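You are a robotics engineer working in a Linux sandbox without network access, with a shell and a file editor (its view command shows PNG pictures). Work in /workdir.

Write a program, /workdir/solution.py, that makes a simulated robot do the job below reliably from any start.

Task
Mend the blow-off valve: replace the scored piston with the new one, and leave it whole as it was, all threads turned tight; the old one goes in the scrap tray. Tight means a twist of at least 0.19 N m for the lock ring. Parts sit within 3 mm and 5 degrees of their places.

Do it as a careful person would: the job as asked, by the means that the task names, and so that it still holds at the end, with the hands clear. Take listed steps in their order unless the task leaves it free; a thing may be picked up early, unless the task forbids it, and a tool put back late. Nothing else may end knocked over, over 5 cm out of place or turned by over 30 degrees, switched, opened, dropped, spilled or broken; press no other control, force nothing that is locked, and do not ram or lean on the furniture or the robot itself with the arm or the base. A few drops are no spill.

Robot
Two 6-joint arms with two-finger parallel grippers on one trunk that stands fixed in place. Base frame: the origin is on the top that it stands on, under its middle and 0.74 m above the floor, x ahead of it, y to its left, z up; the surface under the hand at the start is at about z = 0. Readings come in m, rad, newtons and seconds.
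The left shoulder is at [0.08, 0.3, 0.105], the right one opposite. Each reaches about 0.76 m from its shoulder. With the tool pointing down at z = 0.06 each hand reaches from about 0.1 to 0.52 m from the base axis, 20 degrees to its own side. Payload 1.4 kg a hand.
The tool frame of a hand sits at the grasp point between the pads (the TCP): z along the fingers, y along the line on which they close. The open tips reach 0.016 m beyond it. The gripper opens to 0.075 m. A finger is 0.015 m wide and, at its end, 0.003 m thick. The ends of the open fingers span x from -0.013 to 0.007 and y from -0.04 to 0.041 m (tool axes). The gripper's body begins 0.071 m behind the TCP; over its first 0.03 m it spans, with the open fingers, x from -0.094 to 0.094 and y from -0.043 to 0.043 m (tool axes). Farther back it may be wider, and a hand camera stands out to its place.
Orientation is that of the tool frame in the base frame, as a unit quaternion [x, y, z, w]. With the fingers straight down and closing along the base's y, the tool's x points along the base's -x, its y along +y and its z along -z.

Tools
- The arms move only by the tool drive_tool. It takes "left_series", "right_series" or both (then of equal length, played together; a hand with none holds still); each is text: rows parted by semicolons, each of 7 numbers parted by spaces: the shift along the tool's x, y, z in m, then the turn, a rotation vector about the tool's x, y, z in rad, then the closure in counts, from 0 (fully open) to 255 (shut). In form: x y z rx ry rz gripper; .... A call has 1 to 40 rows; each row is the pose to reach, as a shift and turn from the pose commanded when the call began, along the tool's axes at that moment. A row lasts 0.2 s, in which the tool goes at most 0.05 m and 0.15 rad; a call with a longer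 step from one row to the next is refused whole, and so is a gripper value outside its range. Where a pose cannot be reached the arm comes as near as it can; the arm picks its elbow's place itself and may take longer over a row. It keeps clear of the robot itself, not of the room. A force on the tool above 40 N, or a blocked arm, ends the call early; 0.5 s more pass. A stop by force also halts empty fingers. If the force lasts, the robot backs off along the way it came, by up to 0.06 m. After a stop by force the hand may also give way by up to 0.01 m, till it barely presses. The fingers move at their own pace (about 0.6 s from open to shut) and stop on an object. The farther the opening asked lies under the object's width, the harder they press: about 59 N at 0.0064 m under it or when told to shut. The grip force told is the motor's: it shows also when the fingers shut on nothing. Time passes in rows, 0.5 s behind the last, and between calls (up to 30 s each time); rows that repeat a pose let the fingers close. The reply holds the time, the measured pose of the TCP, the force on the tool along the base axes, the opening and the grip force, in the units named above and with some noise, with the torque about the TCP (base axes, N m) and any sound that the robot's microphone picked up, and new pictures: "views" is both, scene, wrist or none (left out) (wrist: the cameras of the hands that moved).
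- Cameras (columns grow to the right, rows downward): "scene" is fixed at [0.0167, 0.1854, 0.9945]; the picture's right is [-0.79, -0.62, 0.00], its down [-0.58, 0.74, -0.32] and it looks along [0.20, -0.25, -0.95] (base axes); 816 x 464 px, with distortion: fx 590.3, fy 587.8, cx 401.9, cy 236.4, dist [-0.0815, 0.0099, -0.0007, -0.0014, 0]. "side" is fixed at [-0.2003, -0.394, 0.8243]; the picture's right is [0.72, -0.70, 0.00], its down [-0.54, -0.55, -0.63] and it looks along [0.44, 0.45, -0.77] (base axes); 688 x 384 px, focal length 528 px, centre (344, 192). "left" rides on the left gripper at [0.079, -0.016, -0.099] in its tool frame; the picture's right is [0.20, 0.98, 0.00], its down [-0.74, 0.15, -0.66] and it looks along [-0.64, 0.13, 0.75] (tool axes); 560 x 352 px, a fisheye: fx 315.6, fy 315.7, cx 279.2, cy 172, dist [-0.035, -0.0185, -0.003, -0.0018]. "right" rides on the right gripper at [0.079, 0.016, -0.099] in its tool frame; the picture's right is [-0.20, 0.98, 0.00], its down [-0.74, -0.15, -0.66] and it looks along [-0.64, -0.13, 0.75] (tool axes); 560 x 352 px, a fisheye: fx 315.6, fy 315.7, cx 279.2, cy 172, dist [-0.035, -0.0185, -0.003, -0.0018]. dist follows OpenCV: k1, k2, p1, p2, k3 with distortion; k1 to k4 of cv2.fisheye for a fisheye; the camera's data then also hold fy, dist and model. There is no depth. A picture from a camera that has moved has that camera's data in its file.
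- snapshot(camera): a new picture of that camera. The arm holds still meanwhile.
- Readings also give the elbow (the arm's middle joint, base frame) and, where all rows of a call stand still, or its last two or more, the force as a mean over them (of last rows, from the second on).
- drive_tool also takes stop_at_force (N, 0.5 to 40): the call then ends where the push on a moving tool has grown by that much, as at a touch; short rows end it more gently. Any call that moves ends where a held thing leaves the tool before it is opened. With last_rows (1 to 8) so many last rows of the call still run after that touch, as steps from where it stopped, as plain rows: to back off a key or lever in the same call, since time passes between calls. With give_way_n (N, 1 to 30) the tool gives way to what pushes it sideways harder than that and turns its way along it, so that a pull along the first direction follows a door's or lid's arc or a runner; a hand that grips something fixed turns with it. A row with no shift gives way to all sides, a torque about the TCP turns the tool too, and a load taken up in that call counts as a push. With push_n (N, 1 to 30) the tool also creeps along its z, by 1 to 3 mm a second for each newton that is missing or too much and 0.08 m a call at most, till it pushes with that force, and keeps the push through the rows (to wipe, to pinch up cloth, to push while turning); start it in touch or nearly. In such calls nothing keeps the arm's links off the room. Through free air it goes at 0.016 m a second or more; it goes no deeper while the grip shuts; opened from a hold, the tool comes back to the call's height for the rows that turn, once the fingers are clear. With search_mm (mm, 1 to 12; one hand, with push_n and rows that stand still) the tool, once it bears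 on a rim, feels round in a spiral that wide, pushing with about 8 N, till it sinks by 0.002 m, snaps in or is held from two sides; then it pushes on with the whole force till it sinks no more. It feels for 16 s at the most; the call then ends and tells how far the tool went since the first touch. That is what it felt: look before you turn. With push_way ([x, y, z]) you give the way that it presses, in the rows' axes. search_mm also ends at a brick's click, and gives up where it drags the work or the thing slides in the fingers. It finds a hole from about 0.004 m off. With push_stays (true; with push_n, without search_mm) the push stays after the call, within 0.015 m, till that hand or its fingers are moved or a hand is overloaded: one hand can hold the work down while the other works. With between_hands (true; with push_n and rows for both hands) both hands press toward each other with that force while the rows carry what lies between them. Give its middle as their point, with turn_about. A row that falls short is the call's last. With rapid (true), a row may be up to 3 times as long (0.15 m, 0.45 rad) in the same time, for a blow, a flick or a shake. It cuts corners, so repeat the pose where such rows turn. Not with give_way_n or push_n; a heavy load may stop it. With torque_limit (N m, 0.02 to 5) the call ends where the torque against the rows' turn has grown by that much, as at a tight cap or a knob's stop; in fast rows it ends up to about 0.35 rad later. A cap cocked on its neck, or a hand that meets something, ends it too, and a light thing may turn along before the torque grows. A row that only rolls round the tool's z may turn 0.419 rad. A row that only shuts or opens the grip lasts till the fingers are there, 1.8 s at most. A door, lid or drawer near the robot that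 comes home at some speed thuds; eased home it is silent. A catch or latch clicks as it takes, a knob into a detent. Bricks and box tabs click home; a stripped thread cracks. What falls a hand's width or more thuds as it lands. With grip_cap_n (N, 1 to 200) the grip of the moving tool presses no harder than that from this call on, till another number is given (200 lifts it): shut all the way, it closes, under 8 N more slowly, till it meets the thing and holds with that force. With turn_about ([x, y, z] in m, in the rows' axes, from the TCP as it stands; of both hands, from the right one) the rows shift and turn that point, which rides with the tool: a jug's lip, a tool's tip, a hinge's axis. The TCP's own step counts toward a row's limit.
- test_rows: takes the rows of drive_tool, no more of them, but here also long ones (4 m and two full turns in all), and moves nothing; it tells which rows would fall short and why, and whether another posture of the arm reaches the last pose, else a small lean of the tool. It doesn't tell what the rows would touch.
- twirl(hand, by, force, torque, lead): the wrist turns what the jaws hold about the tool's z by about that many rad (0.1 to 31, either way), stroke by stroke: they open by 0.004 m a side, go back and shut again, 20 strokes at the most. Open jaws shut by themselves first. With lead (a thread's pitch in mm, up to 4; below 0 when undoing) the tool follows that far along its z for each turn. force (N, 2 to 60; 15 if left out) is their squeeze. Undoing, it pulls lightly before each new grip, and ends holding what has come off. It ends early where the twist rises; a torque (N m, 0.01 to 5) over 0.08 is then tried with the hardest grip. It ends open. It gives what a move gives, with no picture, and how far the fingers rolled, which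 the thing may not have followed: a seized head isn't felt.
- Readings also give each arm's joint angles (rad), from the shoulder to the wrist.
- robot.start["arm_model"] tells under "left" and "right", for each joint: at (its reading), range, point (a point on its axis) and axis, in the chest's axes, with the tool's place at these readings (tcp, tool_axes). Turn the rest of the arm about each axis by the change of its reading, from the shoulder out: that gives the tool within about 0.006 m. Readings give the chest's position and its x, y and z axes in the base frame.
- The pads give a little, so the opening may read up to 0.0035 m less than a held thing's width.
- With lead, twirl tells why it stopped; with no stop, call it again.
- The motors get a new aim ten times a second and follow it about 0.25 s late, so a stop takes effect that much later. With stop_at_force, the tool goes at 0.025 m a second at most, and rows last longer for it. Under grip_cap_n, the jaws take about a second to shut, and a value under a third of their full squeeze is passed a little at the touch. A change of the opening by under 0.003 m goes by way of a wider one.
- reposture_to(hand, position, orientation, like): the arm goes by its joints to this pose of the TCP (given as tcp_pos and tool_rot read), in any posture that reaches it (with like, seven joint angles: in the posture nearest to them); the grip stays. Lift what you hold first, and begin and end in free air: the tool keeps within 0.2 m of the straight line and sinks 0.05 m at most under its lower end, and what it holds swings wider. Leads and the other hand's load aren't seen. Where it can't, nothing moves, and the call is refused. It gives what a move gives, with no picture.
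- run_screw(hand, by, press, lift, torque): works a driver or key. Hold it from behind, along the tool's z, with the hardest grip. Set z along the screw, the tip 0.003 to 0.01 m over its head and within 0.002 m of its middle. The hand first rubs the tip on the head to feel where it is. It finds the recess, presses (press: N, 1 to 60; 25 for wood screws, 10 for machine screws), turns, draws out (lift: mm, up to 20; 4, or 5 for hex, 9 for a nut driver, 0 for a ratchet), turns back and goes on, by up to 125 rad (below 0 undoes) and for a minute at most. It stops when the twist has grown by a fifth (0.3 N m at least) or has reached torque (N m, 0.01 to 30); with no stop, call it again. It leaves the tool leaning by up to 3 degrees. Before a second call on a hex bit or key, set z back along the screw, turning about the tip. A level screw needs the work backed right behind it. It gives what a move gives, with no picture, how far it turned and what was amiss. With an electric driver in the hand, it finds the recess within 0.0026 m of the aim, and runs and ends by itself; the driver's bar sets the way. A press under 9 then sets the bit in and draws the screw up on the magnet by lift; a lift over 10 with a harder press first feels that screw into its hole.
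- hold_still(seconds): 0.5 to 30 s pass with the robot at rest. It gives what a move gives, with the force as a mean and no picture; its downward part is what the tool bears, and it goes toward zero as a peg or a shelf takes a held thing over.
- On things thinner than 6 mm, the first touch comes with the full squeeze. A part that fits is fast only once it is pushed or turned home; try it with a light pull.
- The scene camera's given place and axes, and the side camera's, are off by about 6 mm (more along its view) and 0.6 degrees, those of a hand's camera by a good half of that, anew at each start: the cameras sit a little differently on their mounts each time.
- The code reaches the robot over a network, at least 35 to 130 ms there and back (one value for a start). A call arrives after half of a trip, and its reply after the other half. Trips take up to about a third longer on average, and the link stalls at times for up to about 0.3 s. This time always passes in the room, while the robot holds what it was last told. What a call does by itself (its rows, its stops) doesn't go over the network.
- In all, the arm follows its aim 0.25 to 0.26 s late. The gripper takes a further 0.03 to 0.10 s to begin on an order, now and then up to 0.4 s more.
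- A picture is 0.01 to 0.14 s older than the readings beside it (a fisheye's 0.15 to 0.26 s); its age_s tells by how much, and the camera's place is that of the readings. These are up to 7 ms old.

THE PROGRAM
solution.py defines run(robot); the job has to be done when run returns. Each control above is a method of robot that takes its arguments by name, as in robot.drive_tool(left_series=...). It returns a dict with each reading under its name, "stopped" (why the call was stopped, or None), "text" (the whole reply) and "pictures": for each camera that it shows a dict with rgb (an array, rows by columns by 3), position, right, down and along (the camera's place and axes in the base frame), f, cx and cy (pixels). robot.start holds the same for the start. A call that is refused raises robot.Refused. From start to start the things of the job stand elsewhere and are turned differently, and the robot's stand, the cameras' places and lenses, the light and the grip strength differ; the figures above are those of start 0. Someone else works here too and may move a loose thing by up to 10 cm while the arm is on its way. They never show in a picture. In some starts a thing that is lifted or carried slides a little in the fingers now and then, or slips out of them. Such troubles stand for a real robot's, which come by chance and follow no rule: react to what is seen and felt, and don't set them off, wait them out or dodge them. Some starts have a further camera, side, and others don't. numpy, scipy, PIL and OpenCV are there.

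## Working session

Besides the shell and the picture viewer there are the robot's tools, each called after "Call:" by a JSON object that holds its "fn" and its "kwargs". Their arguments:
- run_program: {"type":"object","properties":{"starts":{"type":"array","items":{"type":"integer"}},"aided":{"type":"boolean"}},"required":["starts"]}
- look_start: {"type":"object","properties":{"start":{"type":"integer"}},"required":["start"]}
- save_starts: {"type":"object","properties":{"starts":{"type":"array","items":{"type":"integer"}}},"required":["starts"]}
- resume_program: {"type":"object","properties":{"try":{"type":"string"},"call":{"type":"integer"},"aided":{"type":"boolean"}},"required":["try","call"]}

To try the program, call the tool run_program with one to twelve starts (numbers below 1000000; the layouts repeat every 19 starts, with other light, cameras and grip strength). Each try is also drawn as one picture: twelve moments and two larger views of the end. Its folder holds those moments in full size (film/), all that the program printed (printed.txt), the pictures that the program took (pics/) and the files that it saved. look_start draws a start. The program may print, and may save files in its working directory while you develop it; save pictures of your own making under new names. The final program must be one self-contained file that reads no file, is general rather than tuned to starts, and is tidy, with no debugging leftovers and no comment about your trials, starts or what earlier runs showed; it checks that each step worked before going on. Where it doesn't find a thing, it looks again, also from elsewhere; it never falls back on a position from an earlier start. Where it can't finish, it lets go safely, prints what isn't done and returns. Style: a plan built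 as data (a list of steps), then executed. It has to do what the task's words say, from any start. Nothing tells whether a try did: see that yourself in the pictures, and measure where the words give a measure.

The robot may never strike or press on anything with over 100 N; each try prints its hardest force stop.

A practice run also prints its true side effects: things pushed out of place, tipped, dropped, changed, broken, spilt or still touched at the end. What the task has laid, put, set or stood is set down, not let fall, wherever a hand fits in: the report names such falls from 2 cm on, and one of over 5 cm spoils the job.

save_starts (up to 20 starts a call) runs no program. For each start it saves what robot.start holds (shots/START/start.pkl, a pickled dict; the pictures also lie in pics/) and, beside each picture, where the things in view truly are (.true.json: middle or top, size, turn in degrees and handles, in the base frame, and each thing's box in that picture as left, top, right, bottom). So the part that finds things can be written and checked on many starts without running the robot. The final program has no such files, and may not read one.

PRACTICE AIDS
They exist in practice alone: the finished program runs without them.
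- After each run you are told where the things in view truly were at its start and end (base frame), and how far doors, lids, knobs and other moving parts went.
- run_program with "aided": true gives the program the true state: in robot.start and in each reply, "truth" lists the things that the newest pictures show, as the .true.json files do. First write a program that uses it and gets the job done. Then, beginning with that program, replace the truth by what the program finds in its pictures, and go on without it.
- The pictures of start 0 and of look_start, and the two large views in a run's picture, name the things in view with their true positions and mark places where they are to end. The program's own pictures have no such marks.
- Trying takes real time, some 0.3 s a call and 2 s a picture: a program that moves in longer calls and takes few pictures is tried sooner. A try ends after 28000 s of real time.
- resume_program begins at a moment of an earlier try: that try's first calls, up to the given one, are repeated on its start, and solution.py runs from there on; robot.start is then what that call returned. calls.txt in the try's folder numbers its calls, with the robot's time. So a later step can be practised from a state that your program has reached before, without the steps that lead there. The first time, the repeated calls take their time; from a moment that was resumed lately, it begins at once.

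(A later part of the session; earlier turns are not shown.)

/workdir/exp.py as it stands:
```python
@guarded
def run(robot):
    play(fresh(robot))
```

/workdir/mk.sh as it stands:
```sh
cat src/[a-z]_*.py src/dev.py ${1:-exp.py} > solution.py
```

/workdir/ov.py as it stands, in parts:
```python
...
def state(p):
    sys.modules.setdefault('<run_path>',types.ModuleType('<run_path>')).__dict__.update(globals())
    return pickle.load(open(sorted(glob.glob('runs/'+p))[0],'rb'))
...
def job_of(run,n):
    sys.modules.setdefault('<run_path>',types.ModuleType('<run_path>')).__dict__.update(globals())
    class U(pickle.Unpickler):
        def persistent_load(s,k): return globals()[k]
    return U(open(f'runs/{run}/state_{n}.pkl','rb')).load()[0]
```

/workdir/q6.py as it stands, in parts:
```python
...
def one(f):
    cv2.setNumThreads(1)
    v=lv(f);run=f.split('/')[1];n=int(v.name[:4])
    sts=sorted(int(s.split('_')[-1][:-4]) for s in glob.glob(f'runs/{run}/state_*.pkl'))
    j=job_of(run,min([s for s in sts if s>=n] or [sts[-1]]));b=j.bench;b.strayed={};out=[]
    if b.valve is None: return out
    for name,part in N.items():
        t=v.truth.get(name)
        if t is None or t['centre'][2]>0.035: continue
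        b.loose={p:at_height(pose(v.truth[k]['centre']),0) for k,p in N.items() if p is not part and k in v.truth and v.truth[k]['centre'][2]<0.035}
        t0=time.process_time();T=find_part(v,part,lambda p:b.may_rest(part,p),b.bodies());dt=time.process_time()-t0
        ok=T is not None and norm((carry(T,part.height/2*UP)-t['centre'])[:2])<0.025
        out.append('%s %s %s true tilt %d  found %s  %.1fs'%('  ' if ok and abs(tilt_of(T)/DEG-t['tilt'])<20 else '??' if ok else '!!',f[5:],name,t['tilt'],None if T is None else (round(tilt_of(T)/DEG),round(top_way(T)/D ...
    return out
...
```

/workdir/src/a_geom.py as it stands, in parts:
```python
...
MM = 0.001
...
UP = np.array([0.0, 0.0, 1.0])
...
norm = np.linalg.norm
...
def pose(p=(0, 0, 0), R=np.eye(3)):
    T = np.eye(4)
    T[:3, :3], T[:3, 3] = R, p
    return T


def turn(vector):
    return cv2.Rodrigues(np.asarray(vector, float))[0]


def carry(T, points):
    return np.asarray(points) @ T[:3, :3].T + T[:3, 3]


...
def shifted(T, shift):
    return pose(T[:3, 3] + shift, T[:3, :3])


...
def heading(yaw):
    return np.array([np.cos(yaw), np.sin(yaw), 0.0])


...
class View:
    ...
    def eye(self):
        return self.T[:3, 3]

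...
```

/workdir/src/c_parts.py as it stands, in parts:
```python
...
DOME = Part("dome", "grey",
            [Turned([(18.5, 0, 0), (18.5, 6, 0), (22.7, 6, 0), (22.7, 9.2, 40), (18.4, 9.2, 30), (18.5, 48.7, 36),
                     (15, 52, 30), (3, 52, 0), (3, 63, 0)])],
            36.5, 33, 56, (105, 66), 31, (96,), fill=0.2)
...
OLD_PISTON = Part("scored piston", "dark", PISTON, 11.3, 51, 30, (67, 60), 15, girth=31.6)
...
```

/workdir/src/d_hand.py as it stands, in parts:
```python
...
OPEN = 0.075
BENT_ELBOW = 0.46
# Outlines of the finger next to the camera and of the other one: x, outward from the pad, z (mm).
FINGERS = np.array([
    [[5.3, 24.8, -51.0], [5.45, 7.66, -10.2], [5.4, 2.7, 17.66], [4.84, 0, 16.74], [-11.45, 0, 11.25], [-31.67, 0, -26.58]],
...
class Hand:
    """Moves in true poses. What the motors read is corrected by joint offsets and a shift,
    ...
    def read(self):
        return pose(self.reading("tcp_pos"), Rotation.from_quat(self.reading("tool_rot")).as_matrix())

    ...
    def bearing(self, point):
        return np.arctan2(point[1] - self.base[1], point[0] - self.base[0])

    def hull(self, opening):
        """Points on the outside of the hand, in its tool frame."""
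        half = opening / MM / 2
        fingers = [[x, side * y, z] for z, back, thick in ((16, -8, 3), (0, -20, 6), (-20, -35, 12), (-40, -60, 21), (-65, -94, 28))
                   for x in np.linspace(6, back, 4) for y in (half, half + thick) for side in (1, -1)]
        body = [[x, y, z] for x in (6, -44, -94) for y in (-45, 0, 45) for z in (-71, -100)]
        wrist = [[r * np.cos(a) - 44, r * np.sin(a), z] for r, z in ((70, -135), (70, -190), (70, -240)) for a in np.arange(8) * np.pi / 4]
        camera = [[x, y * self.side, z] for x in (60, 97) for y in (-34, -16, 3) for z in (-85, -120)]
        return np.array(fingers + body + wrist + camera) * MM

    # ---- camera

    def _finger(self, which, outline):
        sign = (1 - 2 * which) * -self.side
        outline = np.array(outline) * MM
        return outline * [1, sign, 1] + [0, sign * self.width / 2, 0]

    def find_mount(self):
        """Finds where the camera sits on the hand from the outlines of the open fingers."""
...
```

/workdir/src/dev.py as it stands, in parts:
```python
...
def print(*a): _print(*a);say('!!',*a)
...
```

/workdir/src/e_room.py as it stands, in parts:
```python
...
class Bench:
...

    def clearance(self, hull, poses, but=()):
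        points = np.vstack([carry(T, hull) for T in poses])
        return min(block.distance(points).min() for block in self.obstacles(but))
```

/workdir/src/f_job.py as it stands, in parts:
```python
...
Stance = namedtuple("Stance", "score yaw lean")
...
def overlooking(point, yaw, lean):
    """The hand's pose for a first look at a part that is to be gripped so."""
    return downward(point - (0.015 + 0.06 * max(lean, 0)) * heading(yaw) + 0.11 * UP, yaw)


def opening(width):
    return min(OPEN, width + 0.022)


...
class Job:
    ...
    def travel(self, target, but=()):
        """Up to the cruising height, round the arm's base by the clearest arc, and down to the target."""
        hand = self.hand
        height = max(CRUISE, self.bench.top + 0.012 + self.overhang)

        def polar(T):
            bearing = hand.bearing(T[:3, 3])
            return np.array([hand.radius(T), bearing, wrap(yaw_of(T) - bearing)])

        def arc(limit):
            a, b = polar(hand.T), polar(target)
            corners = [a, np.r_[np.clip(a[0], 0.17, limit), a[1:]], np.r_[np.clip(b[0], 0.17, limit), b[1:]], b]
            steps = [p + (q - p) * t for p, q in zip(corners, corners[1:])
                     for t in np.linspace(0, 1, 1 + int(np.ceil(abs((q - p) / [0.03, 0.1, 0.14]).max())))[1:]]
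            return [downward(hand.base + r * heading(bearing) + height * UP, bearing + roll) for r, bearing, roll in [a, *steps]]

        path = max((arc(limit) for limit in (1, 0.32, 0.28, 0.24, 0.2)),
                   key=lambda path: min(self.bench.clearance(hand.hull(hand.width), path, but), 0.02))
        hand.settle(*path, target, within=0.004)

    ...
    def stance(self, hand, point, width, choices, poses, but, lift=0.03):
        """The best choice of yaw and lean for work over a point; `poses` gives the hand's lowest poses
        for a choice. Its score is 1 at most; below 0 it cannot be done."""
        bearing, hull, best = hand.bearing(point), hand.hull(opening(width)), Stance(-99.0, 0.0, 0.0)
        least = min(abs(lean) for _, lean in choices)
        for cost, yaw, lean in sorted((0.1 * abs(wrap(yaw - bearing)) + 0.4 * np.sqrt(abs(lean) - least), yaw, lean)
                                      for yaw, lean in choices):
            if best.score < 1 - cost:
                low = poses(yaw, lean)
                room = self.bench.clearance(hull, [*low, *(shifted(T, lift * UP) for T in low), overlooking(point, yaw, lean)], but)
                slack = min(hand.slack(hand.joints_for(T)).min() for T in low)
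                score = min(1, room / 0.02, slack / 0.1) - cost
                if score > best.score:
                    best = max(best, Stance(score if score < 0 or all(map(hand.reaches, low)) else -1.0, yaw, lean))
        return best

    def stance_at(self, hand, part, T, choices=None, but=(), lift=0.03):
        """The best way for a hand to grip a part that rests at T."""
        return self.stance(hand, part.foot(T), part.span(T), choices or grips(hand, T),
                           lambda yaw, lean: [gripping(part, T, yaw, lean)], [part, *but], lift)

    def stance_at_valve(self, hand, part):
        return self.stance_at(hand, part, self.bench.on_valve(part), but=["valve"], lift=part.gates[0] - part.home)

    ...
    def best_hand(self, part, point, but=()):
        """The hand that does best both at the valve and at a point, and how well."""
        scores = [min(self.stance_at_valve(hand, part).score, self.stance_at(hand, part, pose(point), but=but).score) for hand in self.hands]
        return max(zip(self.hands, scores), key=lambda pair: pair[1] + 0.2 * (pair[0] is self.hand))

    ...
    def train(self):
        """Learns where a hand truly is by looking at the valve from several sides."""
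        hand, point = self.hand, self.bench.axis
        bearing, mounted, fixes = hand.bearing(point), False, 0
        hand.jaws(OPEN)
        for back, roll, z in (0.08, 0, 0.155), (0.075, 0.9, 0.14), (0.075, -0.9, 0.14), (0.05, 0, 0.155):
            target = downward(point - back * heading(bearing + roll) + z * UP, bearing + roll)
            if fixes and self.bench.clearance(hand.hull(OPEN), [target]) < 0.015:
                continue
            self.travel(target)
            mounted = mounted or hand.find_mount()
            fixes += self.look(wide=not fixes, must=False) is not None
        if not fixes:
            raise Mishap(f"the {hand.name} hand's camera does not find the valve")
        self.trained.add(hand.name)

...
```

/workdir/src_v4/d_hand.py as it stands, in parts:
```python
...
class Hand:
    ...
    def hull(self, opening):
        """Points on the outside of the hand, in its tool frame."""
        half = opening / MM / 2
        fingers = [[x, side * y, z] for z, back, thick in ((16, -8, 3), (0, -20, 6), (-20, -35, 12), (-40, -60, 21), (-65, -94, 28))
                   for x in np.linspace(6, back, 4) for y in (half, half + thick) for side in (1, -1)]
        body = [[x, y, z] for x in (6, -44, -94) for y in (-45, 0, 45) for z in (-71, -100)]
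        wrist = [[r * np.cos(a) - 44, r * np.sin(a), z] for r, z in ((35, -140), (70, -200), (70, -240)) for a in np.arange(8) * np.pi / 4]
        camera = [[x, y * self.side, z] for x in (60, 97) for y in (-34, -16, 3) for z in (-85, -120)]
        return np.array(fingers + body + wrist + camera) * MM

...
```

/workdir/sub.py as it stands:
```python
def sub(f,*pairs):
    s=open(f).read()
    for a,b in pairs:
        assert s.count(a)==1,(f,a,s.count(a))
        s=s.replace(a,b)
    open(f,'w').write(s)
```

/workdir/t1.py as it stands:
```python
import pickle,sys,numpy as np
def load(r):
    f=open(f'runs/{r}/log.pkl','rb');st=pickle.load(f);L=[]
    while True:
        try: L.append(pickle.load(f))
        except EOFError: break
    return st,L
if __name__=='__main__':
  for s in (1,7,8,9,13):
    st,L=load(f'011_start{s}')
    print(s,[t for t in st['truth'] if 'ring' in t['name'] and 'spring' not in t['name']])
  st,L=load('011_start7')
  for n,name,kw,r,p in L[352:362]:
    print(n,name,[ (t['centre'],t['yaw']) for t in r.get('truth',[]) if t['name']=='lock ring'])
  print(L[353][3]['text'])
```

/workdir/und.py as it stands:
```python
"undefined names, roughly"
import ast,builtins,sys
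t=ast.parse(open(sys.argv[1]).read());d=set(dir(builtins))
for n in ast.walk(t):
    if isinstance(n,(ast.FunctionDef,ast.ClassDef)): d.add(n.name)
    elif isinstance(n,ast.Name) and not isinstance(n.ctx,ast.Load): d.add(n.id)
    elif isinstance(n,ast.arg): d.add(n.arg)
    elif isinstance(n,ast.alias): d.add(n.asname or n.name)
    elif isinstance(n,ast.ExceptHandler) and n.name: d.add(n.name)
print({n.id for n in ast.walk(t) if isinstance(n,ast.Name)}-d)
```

```bash
cd /workdir; cat runs/020_start31/printed.txt; grep -nE "^==|^--|^!!|STOP|TEXT|found|truth" runs/020_start31/out.txt | cut -c1-170 | awk '/found/{f=$0;getline;print f" |"$0;next} !/truth/' | sed 's/array//;s/  */ /g' | sed -n 1,260p
```

```text
1:-- locate new piston
2:-- park
11: found new piston (([391.3, 213.4, -0.4]), 'tilt 90 way 72') |12: truth new piston [390 228 16] y162 t90
13:-- locate spring seat
14:-- park
27: found spring seat (([201.8, 137.7, -0.3]), 'tilt 180 way 59') |28: truth spring seat [196 140 8] y16 t180
29:-- locate lock ring
30:-- park
33: found lock ring (([338.2, 347. , -0.4]), 'tilt 180 way -70') |34: truth lock ring [333 350 10] y-5 t180
35:-- locate spring
36:-- park
49: found spring (([186.5, 35.2, -0.7]), 'tilt 90 way -64') |50: truth piston spring [181 37 12] y-155 t90
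51:-- locate dome
52:-- park
63: found dome (([278.8, 226.9, -1. ]), 'tilt 97 way -86') |64: truth valve dome [274 229 20] y174 t96
66:== 6 put_on new piston real 628 cpu 10
75:-- pick_up new piston left
76:-- park
86: found new piston (([391.5, 216.7, -4.1]), 'tilt 91 way 72') |87: truth new piston [390 228 16] y162 t90
88: found new piston (([391.5, 216.7, -4.1]), 'tilt 91 way 72') |89: truth new piston [390 228 16] y162 t90
96: found new piston (([391.4, 216.1, -3.7]), 'tilt 91 way 73') |97: truth new piston [390 228 16] y162 t90
103: found new piston (([391.3, 215.1, -3. ]), 'tilt 91 way 72') |104: truth new piston [390 228 16] y162 t90
105:-- grip new piston
133:-- set_down
140:-- touch_down
144:-- release
153: found new piston (([353.5, 154.9, -3.7]), 'tilt 91 way 77') |154: truth new piston [351 167 16] y166 t90
155: found new piston (([353.5, 154.9, -3.7]), 'tilt 91 way 77') |156: truth new piston [351 167 16] y166 t90
159:-- pick_up new piston left
169: found new piston (([353.8, 156.4, -4. ]), 'tilt 91 way 77') |170: truth new piston [351 167 16] y166 t90
171: found new piston (([353.8, 156.4, -4. ]), 'tilt 91 way 77') |172: truth new piston [351 167 16] y166 t90
178: found new piston (([349.6, 152.3, -4.6]), 'tilt 89 way 76') |179: truth new piston [351 167 16] y166 t90
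185: found new piston (([350.2, 153.6, -5.3]), 'tilt 89 way 76') |186: truth new piston [351 167 16] y166 t90
193: found new piston (([350.8, 153.1, -5.4]), 'tilt 88 way 75') |194: truth new piston [351 167 16] y166 t90
201: found new piston (([350.9, 152.6, -5.8]), 'tilt 88 way 75') |202: truth new piston [351 167 16] y166 t90
209: found new piston (([351.3, 153.4, -5.6]), 'tilt 88 way 75') |210: truth new piston [351 167 16] y166 t90
214:-- grip new piston
222:-- set_down
230:-- touch_down
233:-- release
242: found new piston (([380.9, 186.4, -2.5]), 'tilt 1 way -95') |243: truth new piston [376 186 27] y160 t0
244: found new piston (([380.9, 186.4, -2.5]), 'tilt 1 way -95') |245: truth new piston [376 186 27] y160 t0
247:-- pick_up new piston left
255: found new piston (([380.2, 186.6, -0.5]), 'tilt 1 way -91') |256: truth new piston [376 186 27] y160 t0
257: found new piston (([380.2, 186.6, -0.5]), 'tilt 1 way -91') |258: truth new piston [376 186 27] y160 t0
264: found new piston (([380.3, 184.8, -2.3]), 'tilt 1 way -71') |265: truth new piston [376 186 27] y160 t0
270: found new piston (([380.7, 185.4, -2.6]), 'tilt 1 way -61') |271: truth new piston [376 186 27] y160 t0
272:-- grip new piston
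284:-- lower_in new piston
300:-- touch_down
310:-- release
319:== 7 put_on spring real 856 cpu 21
328:-- pick_up spring left
343: found spring (([186.8, 32.8, -0.7]), 'tilt 89 way 115') |344: truth piston spring [181 37 12] y-155 t90
345: found spring (([186.8, 32.8, -0.7]), 'tilt 89 way 115') |346: truth piston spring [181 37 12] y-155 t90
349:-- pick_up spring left
364: found spring (([187.5, 32.3, -1.9]), 'tilt 89 way 115') |365: truth piston spring [181 37 12] y-155 t90
366: found spring (([187.5, 32.3, -1.9]), 'tilt 89 way 115') |367: truth piston spring [181 37 12] y-155 t90
373: found spring (([185.8, 30.8, 2.1]), 'tilt 90 way 115') |374: truth piston spring [181 37 12] y-155 t90
379: found spring (([185.9, 30.5, 2.5]), 'tilt 90 way 115') |380: truth piston spring [181 37 12] y-155 t90
381:-- grip spring
427:-- set_down
435:-- touch_down
439:-- release
446: found spring (([382.7, 172.2, -4. ]), 'tilt 1 way -26') |447: truth piston spring [379 173 16] y7 t0
448: found spring (([382.7, 172.2, -4. ]), 'tilt 1 way -26') |449: truth piston spring [379 173 16] y7 t0
451:-- pick_up spring left
460: found spring (([382.8, 172.4, -2.4]), 'tilt 1 way -75') |461: truth piston spring [379 173 16] y7 t0
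462: found spring (([382.8, 172.4, -2.4]), 'tilt 1 way -75') |463: truth piston spring [379 173 16] y7 t0
469: found spring (([383.2, 171.5, -2.8]), 'tilt 0 way -84') |470: truth piston spring [379 173 16] y7 t0
475: found spring (([383.4, 171.5, -2.9]), 'tilt 0 way -87') |476: truth piston spring [379 173 16] y7 t0
477:-- grip spring
489:-- lower_in spring
505:-- touch_down
512:-- release
521:== 8 put_on spring seat real 1002 cpu 29
528:-- pick_up spring seat left
540: found spring seat (([202.6, 139.6, 1.4]), 'tilt 179 way -82') |541: truth spring seat [196 140 8] y16 t180
542: found spring seat (([202.6, 139.6, 1.4]), 'tilt 179 way -82') |543: truth spring seat [196 140 8] y16 t180
549: found spring seat (([201.3, 139. , 5.5]), 'tilt 180 way 27') |550: truth spring seat [196 140 8] y16 t180
555: found spring seat (([200.5, 138.1, 5.8]), 'tilt 179 way 47') |556: truth spring seat [196 140 8] y16 t180
557:-- grip spring seat
593:-- set_down
600:-- touch_down
603:-- release
614: found spring seat (([194.6, 108.4, 1.2]), 'tilt 90 way -108') |615: truth spring seat [189 110 14] y-18 t90
616: found spring seat (([194.6, 108.4, 1.2]), 'tilt 90 way -108') |617: truth spring seat [189 110 14] y-18 t90
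620:-- pick_up spring seat right
621:-- park
636: found spring seat (([194.5, 108.7, 2.4]), 'tilt 89 way -108') |637: truth spring seat [189 110 14] y-18 t90
638: found spring seat (([194.5, 108.7, 2.4]), 'tilt 89 way -108') |639: truth spring seat [189 110 14] y-18 t90
646: found spring seat (([194. , 110.2, 5.4]), 'tilt 89 way -110') |647: truth spring seat [189 110 14] y-18 t90
652: found spring seat (([194.3, 110.4, 5. ]), 'tilt 90 way -111') |653: truth spring seat [189 110 14] y-18 t90
654:-- grip spring seat
747:-- set_down
754:-- touch_down
760:-- touch_down
763:-- release
772: found spring seat (([200.7, -25.9, 2. ]), 'tilt 0 way 24') |773: truth spring seat [195 -24 8] y-14 t0
774: found spring seat (([200.7, -25.9, 2. ]), 'tilt 0 way 24') |775: truth spring seat [195 -24 8] y-14 t0
777:-- pick_up spring seat left
778:-- park
793: found spring seat (([199.8, -27.3, 1.5]), 'tilt 1 way 59') |794: truth spring seat [195 -24 8] y-14 t0
795: found spring seat (([199.8, -27.3, 1.5]), 'tilt 1 way 59') |796: truth spring seat [195 -24 8] y-14 t0
802: found spring seat (([198.3, -27.4, 2.1]), 'tilt 1 way 75') |803: truth spring seat [195 -24 8] y-14 t0
808: found spring seat (([197.7, -27.5, 2.4]), 'tilt 1 way 139') |809: truth spring seat [195 -24 8] y-14 t0
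810:-- grip spring seat
822:-- lower_in spring seat
839:-- touch_down
846:-- release
855:== 9 put_on dome real 1238 cpu 40
864:-- pick_up dome left
872: found dome (([277.7, 228.1, -3.6]), 'tilt 97 way -88') |873: truth valve dome [274 229 20] y174 t96
874: found dome (([277.7, 228.1, -3.6]), 'tilt 97 way -88') |875: truth valve dome [274 229 20] y174 t96
881: found dome (([277.2, 228.6, -1.1]), 'tilt 94 way -89') |882: truth valve dome [274 229 20] y174 t96
887: found dome (([276.9, 228.8, -0. ]), 'tilt 95 way -88') |888: truth valve dome [274 229 20] y174 t96
889:-- grip dome
909:-- set_down
916:-- touch_down
920:-- release
928: found dome (([324.5, 186.1, -6.2]), 'tilt 97 way 44') |929: truth valve dome [321 187 20] y-54 t96
930: found dome (([324.5, 186.1, -6.2]), 'tilt 97 way 44') |931: truth valve dome [321 187 20] y-54 t96
934:-- pick_up dome left
942: found dome (([324.5, 187.2, -5.8]), 'tilt 96 way 44') |943: truth valve dome [321 187 20] y-54 t96
944: found dome (([324.5, 187.2, -5.8]), 'tilt 96 way 44') |945: truth valve dome [321 187 20] y-54 t96
951: found dome (([318.7, 183. , -6. ]), 'tilt 96 way 45') |952: truth valve dome [321 187 20] y-54 t96
958: found dome (([319. , 184. , -6.1]), 'tilt 96 way 45') |959: truth valve dome [321 187 20] y-54 t96
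960: # 668 drive_tool TEXT ['the left forearm leant on something, up to 8 N']
967: found dome (([319.3, 183.8, -4.5]), 'tilt 96 way 45') |968: truth valve dome [321 187 20] y-54 t96
969:-- grip dome
977:-- set_down
985:-- touch_down
988:-- release
995: found dome (([170. , 41.5, -2. ]), 'tilt 0 way 22') |996: truth valve dome [165 46 31] y-102 t0
997: found dome (([170. , 41.5, -2. ]), 'tilt 0 way 22') |998: truth valve dome [165 46 31] y-102 t0
1000:-- pick_up dome left
1008: found dome (([169.2, 41.9, -0.6]), 'tilt 0 way 60') |1009: truth valve dome [165 46 31] y-102 t0
1010: found dome (([169.2, 41.9, -0.6]), 'tilt 0 way 60') |1011: truth valve dome [165 46 31] y-102 t0
1017: found dome (([169. , 42.1, 0.1]), 'tilt 0 way 84') |1018: truth valve dome [165 46 31] y-102 t0
1023: found dome (([168.4, 42.3, 0.6]), 'tilt 0 way -63') |1024: truth valve dome [165 46 31] y-102 t0
1025:-- grip dome
1037:-- lower_in dome
1053:-- touch_down
1061:-- release
1070:== 10 screw_on lock ring real 1472 cpu 51
1077:-- pick_up lock ring left
1086: found lock ring (([335. , 350.6, -3. ]), 'tilt 179 way 166') |1087: truth lock ring [333 350 10] y-5 t180
1088: found lock ring (([335. , 350.6, -3. ]), 'tilt 179 way 166') |1089: truth lock ring [333 350 10] y-5 t180
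1095: found lock ring (([336.1, 349.6, -0.1]), 'tilt 179 way 136') |1096: truth lock ring [333 350 10] y-5 t180
1101: found lock ring (([336.1, 349.4, 0.2]), 'tilt 179 way 154') |1102: truth lock ring [333 350 10] y-5 t180
1103:-- grip lock ring
1147:-- set_down
1154:-- touch_down
1157:-- release
1167: found lock ring (([296.9, 182.2, -1.3]), 'tilt 90 way -138') |1168: truth lock ring [293 184 29] y-47 t90
1169: found lock ring (([296.9, 182.2, -1.3]), 'tilt 90 way -138') |1170: truth lock ring [293 184 29] y-47 t90
1173:-- pick_up lock ring right
1174:-- park
1185: found lock ring (([300.3, 183.1, 1.9]), 'tilt 89 way -138') |1186: truth lock ring [293 184 29] y-47 t90
1187: found lock ring (([300.3, 183.1, 1.9]), 'tilt 89 way -138') |1188: truth lock ring [293 184 29] y-47 t90
1195: found lock ring (([301.3, 184.5, 4.3]), 'tilt 90 way -139') |1196: truth lock ring [293 184 29] y-47 t90
1201: found lock ring (([301.2, 185.5, 4.5]), 'tilt 89 way -140') |1202: truth lock ring [293 184 29] y-47 t90
1203:-- grip lock ring
1287:-- set_down
1294:-- touch_down
1298:-- release
1305: found lock ring (([201.4, -12.2, 4.2]), 'tilt 2 way 115') |1306: truth lock ring [195 -11 10] y-40 t0
1307: found lock ring (([201.4, -12.2, 4.2]), 'tilt 2 way 115') |1308: truth lock ring [195 -11 10] y-40 t0
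1310:-- pick_up lock ring left
1311:-- park
1323: found lock ring (([200.2, -12.9, 1.9]), 'tilt 1 way -76') |1324: truth lock ring [195 -11 10] y-40 t0
1325: found lock ring (([200.2, -12.9, 1.9]), 'tilt 1 way -76') |1326: truth lock ring [195 -11 10] y-40 t0
1332: found lock ring (([199.9, -13. , 2.2]), 'tilt 1 way -36') |1333: truth lock ring [195 -11 10] y-40 t0
1338: found lock ring (([199.8, -13.5, 2.2]), 'tilt 0 way -47') |1339: truth lock ring [195 -11 10] y-40 t0
1340:-- grip lock ring
1352:-- lower_in lock ring
1380:-- touch_down
1390:-- release
1405:-- tighten lock ring
1408:-- grip lock ring
1420:-- release
1425:-- grip lock ring
1437:-- release
1442:-- grip lock ring
1454:-- release
1460:-- grip lock ring
1472:-- release
1477:-- grip lock ring
1489:-- release
1497:-- grip lock ring
1509:-- release
1514:-- grip lock ring
1527:-- release
1536:== 11 withdraw lock ring real 2102 cpu 75
1537:-- park
1541:== end real 2114 cpu 75
```

View /workdir/runs/020_start31/film.png

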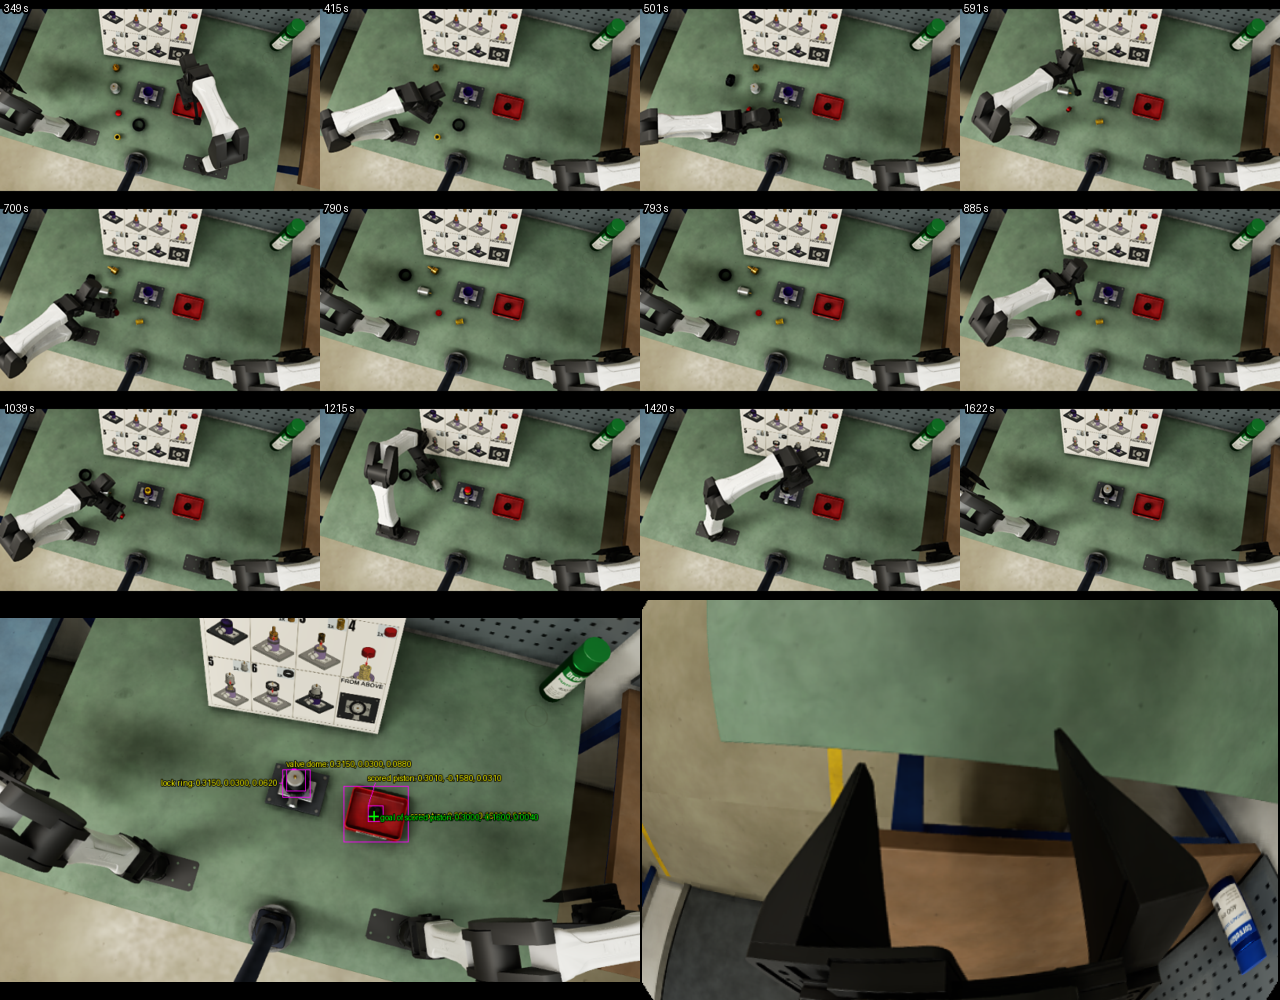

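```bash
cd /workdir; sed -n '931,976p;745,764p' runs/020_start31/out.txt | cut -c1-200; python3 - <<'E'
from ov import *
from t1 import load
st,L=load('020_start31')
s=sorted(int(s.split('_')[-1][:-4]) for s in glob.glob(f'runs/020_start31/state_*.pkl'));print(s)
j=job_of('020_start31',[x for x in s if x>668][0]);h=j.hands[0]
for n,name,kw,r,p in L:
    if n in(666,668,670):
        q=np.array(r['left_joint angles'])[h.chain.used]+h.offsets[:6];print(q)
        T=np.eye(4)
        for a,ax,pt in zip(q-h.chain.rest,h.chain.axes,h.chain.points):
            print((carry(T,pt)+h.offsets[6:])*1e3,T[:3,:3]@ax);R=turn(a*ax);T=T@pose(pt-R@pt,R)
E
```

```text
      stance l [200. -25.   0.] r 354 score 1.00 roll 0.0 lean 0.00
      stance r [200. -25.   0.] r 309 score 0.80 roll 1.2 lean -0.72
-- set_down
      stance r [200. -25.   0.] r 309 score 0.80 roll 1.2 lean -0.72
#599 25 t1094 r [-123.7  -47.6   61.2] tilt [ 25.4 -27.6] roll 68 F [-0.2, 0.0, -0.4] Tz -0.01 w 26.5 32.6 part [-120.8  -51.2   40.6]
      truth spring seat [195 -25  40] y-14 t5
      fit spring seat 0.83 [ 0.3 -0.  -0.   0.1  1.8  0. ] at [-9.6  0.4 18.5]
      hold [-9.6  0.4 18.5] lean -43.8
#601 6 t1096 r [-124.5  -48.    29.6] tilt [ 25.3 -27.7] roll 67 F [-1.3, 0.6, 1.1] Tz -0.05 w 26.5 31.8 part [-121.4  -51.7    9.3]
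-- touch_down
#602 8 t1098 r [-124.4  -47.    28.4] tilt [ 24.8 -28. ] roll 68 F [0.1, 2.0, 5.3] Tz -0.11 w 26.5 32.1 part [-121.6  -50.9    8.1]
#603 6 t1100 r [-123.8  -46.9   28.6] tilt [ 25.1 -27.8] roll 68 F [0.3, 1.7, 5.4] Tz -0.04 w 26.5 32.6 part [-120.9  -50.8    8.3]
      truth spring seat [196 -25   8] y-14 t4
      fit spring seat 0.83 [ 0.1 -0.   0.4  0.1  1.7  0. ] at [-9.9  0.4 19. ]
      hold [-9.9  0.4 19. ] lean -43.9
-- touch_down
#605 6 t1102 r [-123.5  -47.    28.6] tilt [ 25.1 -27.8] roll 68 F [-1.0, -1.2, 4.2] Tz 0.01 w 26.5 32.7 part [-120.5  -51.     7.8]
#606 2 t1103 r [-124.3  -46.9   29.7] tilt [ 25.4 -27.7] roll 68 F [0.4, 0.1, 0.6] Tz -0.05 w 26.5 32.3 part [-121.2  -50.8    8.9]
-- release
#607 1 t1104 r [-123.5  -46.8   29.8] tilt [ 25.4 -27.7] roll 68 F [0.1, 0.9, 1.4] Tz -0.08 w 48.4 0.0
      truth valve dome [321 187  20] y-54 t96
      stance l [324.5 186.1  -6.2] r 288 score 0.42 roll 1.2 lean -0.72
      stance r [324.5 186.1  -6.2] r 553 score -1.03 roll -0.3 lean -0.72
-- pick_up dome left
      stance l [324.5 186.1  -6.2] r 288 score 0.42 roll 1.2 lean -0.72
#659 11 t1203 l [ -5.9 147.5 104.4] tilt [ 0.1 -0.2] roll 70 F [0.1, -0.1, 0.0] Tz 0.0 w 58.0 0.0
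#660 1 t1204 l [ -5.9 147.4 104.6] tilt [-0.  -0.3] roll 70 F [0.8, 0.0, -0.1] Tz 0.0 w 58.0 0.0
      fit dome 0.74 [ 0.1  0.9  0.7 -0.3  0.3  0.5] at [302.5 165.7  18.1]
      fit dome 0.74 [ 0.1  0.9  0.7 -0.3  0.3  0.5] at [302.5 165.7  18.1]
      colour dome 0.66 0.00
         try 0.65 merit 16 tilt 95 way 43
      found dome (array([324.5, 187.2,  -5.8]), 'tilt 96 way 44')
      truth valve dome [321 187  20] y-54 t96
      found dome (array([324.5, 187.2,  -5.8]), 'tilt 96 way 44')
      truth valve dome [321 187  20] y-54 t96
#662 2 t1206 l [ -5.9 147.4 104.6] tilt [-0.  -0.3] roll 70 F [0.9, 0.4, -0.6] Tz 0.0 w 58.0 0.1
#663 10 t1209 l [ 11.1 165.4  65. ] tilt [-24.4 -27.4] roll 66 F [5.2, 1.2, 0.1] Tz -0.06 w 58.0 0.1
      fit dome 0.31 [-1.8 -1.2  0.9  0.1 -0.1  0.7] at [300.6 164.5  18.7]
      fit dome 0.75 [-5.6 -4.3 -0.2 -0.1  0.1  0.4] at [296.8 161.3  17.5]
      colour dome 0.71 0.00
      found dome (array([318.7, 183. ,  -6. ]), 'tilt 96 way 45')
      truth valve dome [321 187  20] y-54 t96
#665 2 t1210 l [ 11.8 165.4  64.2] tilt [-24.1 -27.4] roll 66 F [2.4, 0.3, 0.5] Tz -0.02 w 58.0 0.2
#666 6 t1212 l [  6.4 162.4  64.5] tilt [-25.  -27.4] roll 67 F [0.5, 0.4, -0.3] Tz -0.03 w 58.0 0.0
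      fit dome 0.74 [ 0.4  1.   0.1 -0.2  0.2  0.2] at [297.2 162.3  17.6]
      fit dome 0.74 [ 0.4  0.9  0.1 -0.2  0.2  0.2] at [297.2 162.3  17.6]
      colour dome 0.71 0.00
      found dome (array([319. , 184. ,  -6.1]), 'tilt 96 way 45')
      truth valve dome [321 187  20] y-54 t96
   # 668 drive_tool TEXT ['the left forearm leant on something, up to 8 N']
#668 9 t1215 l [  6.1 162.9  21.4] tilt [-26.4 -26.6] roll 67 F [-1.3, 0.5, 1.1] Tz -0.07 w 57.8 0.0
#669 6 t1217 l [  7.  163.2  21.8] tilt [-26.7 -26.7] roll 67 F [1.0, 0.4, 2.1] Tz -0.14 w 57.8 0.2
#670 6 t1219 l [  6.9 163.2  21.1] tilt [-26.5 -26.7] roll 67 F [1.1, -0.2, 5.5] Tz -0.23 w 57.8 0.1
      fit dome 0.68 [ 0.2 -0.1  1.8 -0.1  0.1 -0.1] at [297.4 162.1  19.2]
      fit dome 0.68 [ 0.3 -0.2  1.6 -0.   0.  -0. ] at [297.5 162.1  19.1]
      colour dome 0.73 0.00
      found dome (array([319.3, 183.8,  -4.5]), 'tilt 96 way 45')
      truth valve dome [321 187  20] y-54 t96
-- grip dome
#672 1 {'grip_cap_n': 35} t1221 l [  6.  163.4  20.9] tilt [-26.7 -26.5] roll 67 F [-1.4, 0.8, 4.1] Tz -0.02 w 36.0 33.1
      truth valve dome [320 188  20] y-54 t96
      fit dome 0.70 [ 0.3  0.6  1.2 -0.   0.2  0. ] at [29.9  0.6 29.5]
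      hold [29.9  0.6 29.5] lean 55.1
#674 4 t1222 l [  4.4 163.3  36.7] tilt [-27.4 -26.4] roll 67 F [-2.1, 0.0, -1.8] Tz 0.0 w 36.0 33.3 part [-25.8 134.2  34.5]
      stance l [170.  35.   0.] r 287 score 1.00 roll 0.0 lean 0.00
      stance l [170.  35.   0.] r 287 score 1.00 roll 0.0 lean 0.78
[425, 511, 562, 638, 711, 906, 908]
[0.01 0.62 1.59 1.45 1.07 0.64]
[ 54.81 297.72  68.04] [ 0.  0. -1.]
[ 74.81 297.42 108.94] [0.01 1.   0.  ]
[227.49 295.58 324.32] [ 0.01  1.   -0.  ]
[460.43 292.82 227.44] [0.01 1.   0.  ]
[458.58 292.8  143.56] [ 0.87 -0.01 -0.49]
[408.77 276.43 136.02] [0.44 0.48 0.76]
[0.02 0.71 1.63 1.34 1.08 0.66]
[ 54.81 297.72  68.04] [ 0.  0. -1.]
[ 74.8  297.34 108.94] [0.02 1.   0.  ]
[247.02 294.57 309.03] [0.02 1.   0.  ]
[464.92 291.13 181.91] [0.02 1.   0.  ]
[460.89 291.15  98.1 ] [ 0.86 -0.01 -0.51]
[410.72 275.42  91.65] [0.46 0.46 0.76]
[0.01 0.71 1.62 1.34 1.08 0.66]
[ 54.81 297.72  68.04] [ 0.  0. -1.]
[ 74.81 297.38 108.94] [0.01 1.   0.  ]
[247.83 294.95 308.34] [0.01 1.   0.  ]
[465.85 291.93 181.43] [ 0.01  1.   -0.  ]
[461.82 291.95  97.63] [ 0.86 -0.01 -0.51]
[411.69 276.11  91.18] [0.46 0.46 0.76]
```

```bash
cd /workdir; cat > q9.py <<'E'
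from ov import *
src=open('src/d_hand.py').read()
import textwrap,re
a=src.index('    def hull');b=src.index('    # ---- camera')
def mk(rings):
    d={};exec(textwrap.dedent(src[a:b]).replace('((70, -135), (70, -190), (70, -240))',rings),globals(),d);return d['hull']
H=[mk('((35, -140), (70, -200), (70, -240))'),mk('((88, -135), (88, -190), (88, -240))')]
Hand.reaches=lambda s,T:True
for run in sorted(glob.glob('runs/01[68]_*')):
    run=run[5:];sts=sorted(int(s.split('_')[-1][:-4]) for s in glob.glob(f'runs/{run}/state_*.pkl'))
    j=job_of(run,sts[5]);b=j.bench;out=[]
    for h in j.hands: h.chain.low[2]=BENT_ELBOW
    for h_ in H:
        Hand.hull=h_
        r=[j.stance_at(j.main,p,T) for p,T in b.loose.items()]+[j.stance_at_valve(j.main,OLD_PISTON)]
        hand,score=j.best_hand(OLD_PISTON,b.tray[:3,3],['tray'])
        out.append(np.array([s.score for s in r]+[score]))
    print(run,out[0],'' if abs(out[0]-out[1]).max()<0.01 else out[1])
E
python3 q9.py
```

```text
016_start14 [0.88 0.82 1.   0.97 0.88 1.   1.  ] [0.88 0.44 1.   0.97 0.88 1.   1.  ]
016_start15 [0.94 1.   0.92 0.97 0.9  1.   1.  ] [0.94 1.   0.69 0.91 0.24 1.   1.  ]
016_start16 [-1.    0.97  1.    1.    1.    1.    1.  ] 
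016_start17 [1.   0.94 1.   0.91 1.   1.   0.85] 
016_start19 [0.82 0.94 0.91 0.94 0.9  1.   1.  ] [0.82 0.94 0.85 0.94 0.53 1.   1.  ]
016_start20 [0.94 1.   1.   0.82 0.72 1.   1.  ] 
016_start22 [1.   0.98 1.   0.85 1.   1.   0.96] 
016_start24 [1.   1.   1.   0.97 0.94 1.   1.  ] 
016_start25 [1.   1.   0.97 0.97 1.   1.   0.82] [1.   1.   0.97 0.97 0.65 1.   0.82]
016_start29 [0.44 0.97 1.   1.   1.   1.   0.85] 
016_start30 [0.97 0.97 1.   0.97 1.   1.   0.82] 
016_start37 [1.   1.   0.97 0.88 0.89 1.   1.  ] [1.   1.   0.9  0.88 0.52 1.   1.  ]
018_start21 [1.   0.89 1.   1.   0.98 1.   0.97] [1.   0.89 1.   1.   0.62 1.   0.97]
018_start23 [1.   1.   1.   1.   1.   1.   0.94] 
018_start26 [1.   1.   1.   1.   1.   1.   0.91] 
018_start27 [1.   1.   1.   1.   0.97 1.   0.91] 
018_start28 [0.07 1.   1.   1.   1.   1.   1.  ] 
018_start31 [1.   1.   0.97 1.   0.97 1.   0.88] [1.   1.   0.97 1.   0.92 1.   0.88]
018_start32 [0.4  1.   1.   0.97 0.8  1.   0.97] [-0.    1.    1.    0.97  0.62  1.    0.97]
018_start34 [0.97 1.   0.91 0.92 0.81 1.   1.  ] [0.97 1.   0.91 0.92 0.17 1.   1.  ]
018_start38 [0.55 0.94 0.97 0.94 1.   1.   1.  ] [0.55 0.91 0.97 0.94 0.64 1.   1.  ]
018_start39 [0.94 1.   1.   1.   0.77 1.   1.  ] [0.94 1.   1.   0.97 0.77 1.   1.  ]
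018_start41 [1.   1.   1.   1.   0.97 1.   0.88] [1.   1.   1.   1.   0.94 1.   0.88]
018_start56 [1.   1.   0.94 0.94 0.91 1.   1.  ] [1.   1.   0.67 0.94 0.91 1.   1.  ]
```

```bash
cd /workdir; python3 - <<'E'
from sub import sub
sub('src/d_hand.py',('''    def hull(self, opening):
        """Points on the outside of the hand, in its tool frame."""''','''    def hull(self, poses, opening):
        """Points on the outside of the hand at some poses, and of the motor that stands out from its wrist."""'''),
("((70, -135), (70, -190), (70, -240))","((35, -140), (70, -200), (70, -240))"),
("""        return np.array(fingers + body + wrist + camera) * MM
""","""        points = [carry(T, np.array(fingers + body + wrist + camera) * MM) for T in poses]
        for T in poses:
            joint = carry(T, [-0.044, 0, -0.16])
            outward = np.cross(np.cross(heading(self.bearing(joint)), UP), T[:3, 2])
            points.append(joint + 0.07 * outward / norm(outward) + 0.035 * BALL)
        return np.vstack(points)
"""),
("BENT_ELBOW = 0.46\n","BENT_ELBOW = 0.46\nBALL = np.array([np.cos(b) * heading(a) + np.sin(b) * UP for a in np.arange(8) * np.pi / 4 for b in (-1.2, -0.6, 0, 0.6)])\n"))
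sub('src/e_room.py',("""    def clearance(self, hull, poses, but=()):
        points = np.vstack([carry(T, hull) for T in poses])
""","""    def clearance(self, points, but=()):
"""))
sub('src/f_job.py',("self.bench.clearance(hand.hull(hand.width), path, but)","self.bench.clearance(hand.hull(path, hand.width), but)"),
("        bearing, hull, best = hand.bearing(point), hand.hull(opening(width)), Stance(-99.0, 0.0, 0.0)","        bearing, best = hand.bearing(point), Stance(-99.0, 0.0, 0.0)"),
("""                room = self.bench.clearance(hull, [*low, *(shifted(T, lift * UP) for T in low), overlooking(point, yaw, lean)], but)
""","""                way = [*low, *(shifted(T, lift * UP) for T in low), overlooking(point, yaw, lean)]
                room = self.bench.clearance(hand.hull(way, opening(width)), but)
"""),
("self.bench.clearance(hand.hull(OPEN), [target])","self.bench.clearance(hand.hull([target], OPEN))"))
s=open('q9.py').read()
s=s.replace("def mk(rings):","def mk(r):").replace(".replace('((70, -135), (70, -190), (70, -240))',rings)",".replace('0.07 * outward','%g * outward'%r)").replace("H=[mk('((35, -140), (70, -200), (70, -240))'),mk('((88, -135), (88, -190), (88, -240))')]","H=[mk(0),mk(0.07)]")
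s+='''
from t1 import load
for run,st_,ns in ('019_start31',336,(293,294,295)),('020_start31',711,(666,668,670)):
    st,L=load(run);j=job_of(run,st_);h=j.hands[0]
    for n,name,kw,r,p in L:
        if n in ns:
            j.link.state.update(r);print(run,n,j.bench.clearance(h.hull([h.T],0.05)[-32:],[DOME]))
'''
open('q9.py','w').write(s)
E
grep -n "hull\|clearance" src/*.py; python3 q9.py
```

```text
src/d_hand.py:136:    def hull(self, poses, opening):
src/e_room.py:87:    def clearance(self, points, but=()):
src/f_job.py:69:                   key=lambda path: min(self.bench.clearance(hand.hull(path, hand.width), but), 0.02))
src/f_job.py:101:                room = self.bench.clearance(hand.hull(way, opening(width)), but)
src/f_job.py:189:            if fixes and self.bench.clearance(hand.hull([target], OPEN)) < 0.015:
016_start14 [0.88 0.82 1.   0.97 0.88 1.   1.  ] 
016_start15 [0.94 1.   0.92 0.97 0.9  1.   1.  ] [0.94 1.   0.92 0.91 0.9  1.   1.  ]
016_start16 [-1.    0.97  1.    1.    1.    1.    1.  ] 
016_start17 [1.   0.94 1.   0.91 1.   1.   0.85] 
016_start19 [0.82 0.94 0.91 0.94 0.9  1.   1.  ] 
016_start20 [0.94 1.   1.   0.82 0.72 1.   1.  ] 
016_start22 [1.   0.98 1.   0.85 1.   1.   0.96] 
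016_start24 [1.   1.   1.   0.97 0.94 1.   1.  ] 
016_start25 [1.   1.   0.97 0.97 1.   1.   0.82] 
016_start29 [0.44 0.97 1.   1.   1.   1.   0.85] 
016_start30 [0.97 0.97 1.   0.97 1.   1.   0.82] 
016_start37 [1.   1.   0.97 0.88 0.89 1.   1.  ] 
018_start21 [1.   0.89 1.   1.   0.98 1.   0.97] 
018_start23 [1.   1.   1.   1.   1.   1.   0.94] 
018_start26 [1.   1.   1.   1.   1.   1.   0.91] 
018_start27 [1.   1.   1.   1.   0.97 1.   0.91] 
018_start28 [0.07 1.   1.   1.   1.   1.   1.  ] 
018_start31 [1.   1.   0.97 1.   0.97 1.   0.88] 
018_start32 [0.4  1.   1.   0.97 0.8  1.   0.97] 
018_start34 [0.97 1.   0.91 0.92 0.81 1.   1.  ] 
018_start38 [0.55 0.94 0.97 0.94 1.   1.   1.  ] 
018_start39 [0.94 1.   1.   1.   0.77 1.   1.  ] 
018_start41 [1.   1.   1.   1.   0.97 1.   0.88] 
018_start56 [1.   1.   0.94 0.94 0.91 1.   1.  ] 
019_start31 293 -0.0012064555745068192
019_start31 294 -0.005455511575619347
019_start31 295 -0.005570295007134345
020_start31 666 0.00907213661281761
020_start31 668 -0.012699743729740809
020_start31 670 -0.01195970774377389
```

```bash
cd /workdir; rm -rf src_v5; cp -r src src_v5; sh mk.sh exp.py; python3 und.py solution.py
```

```text
set()
```

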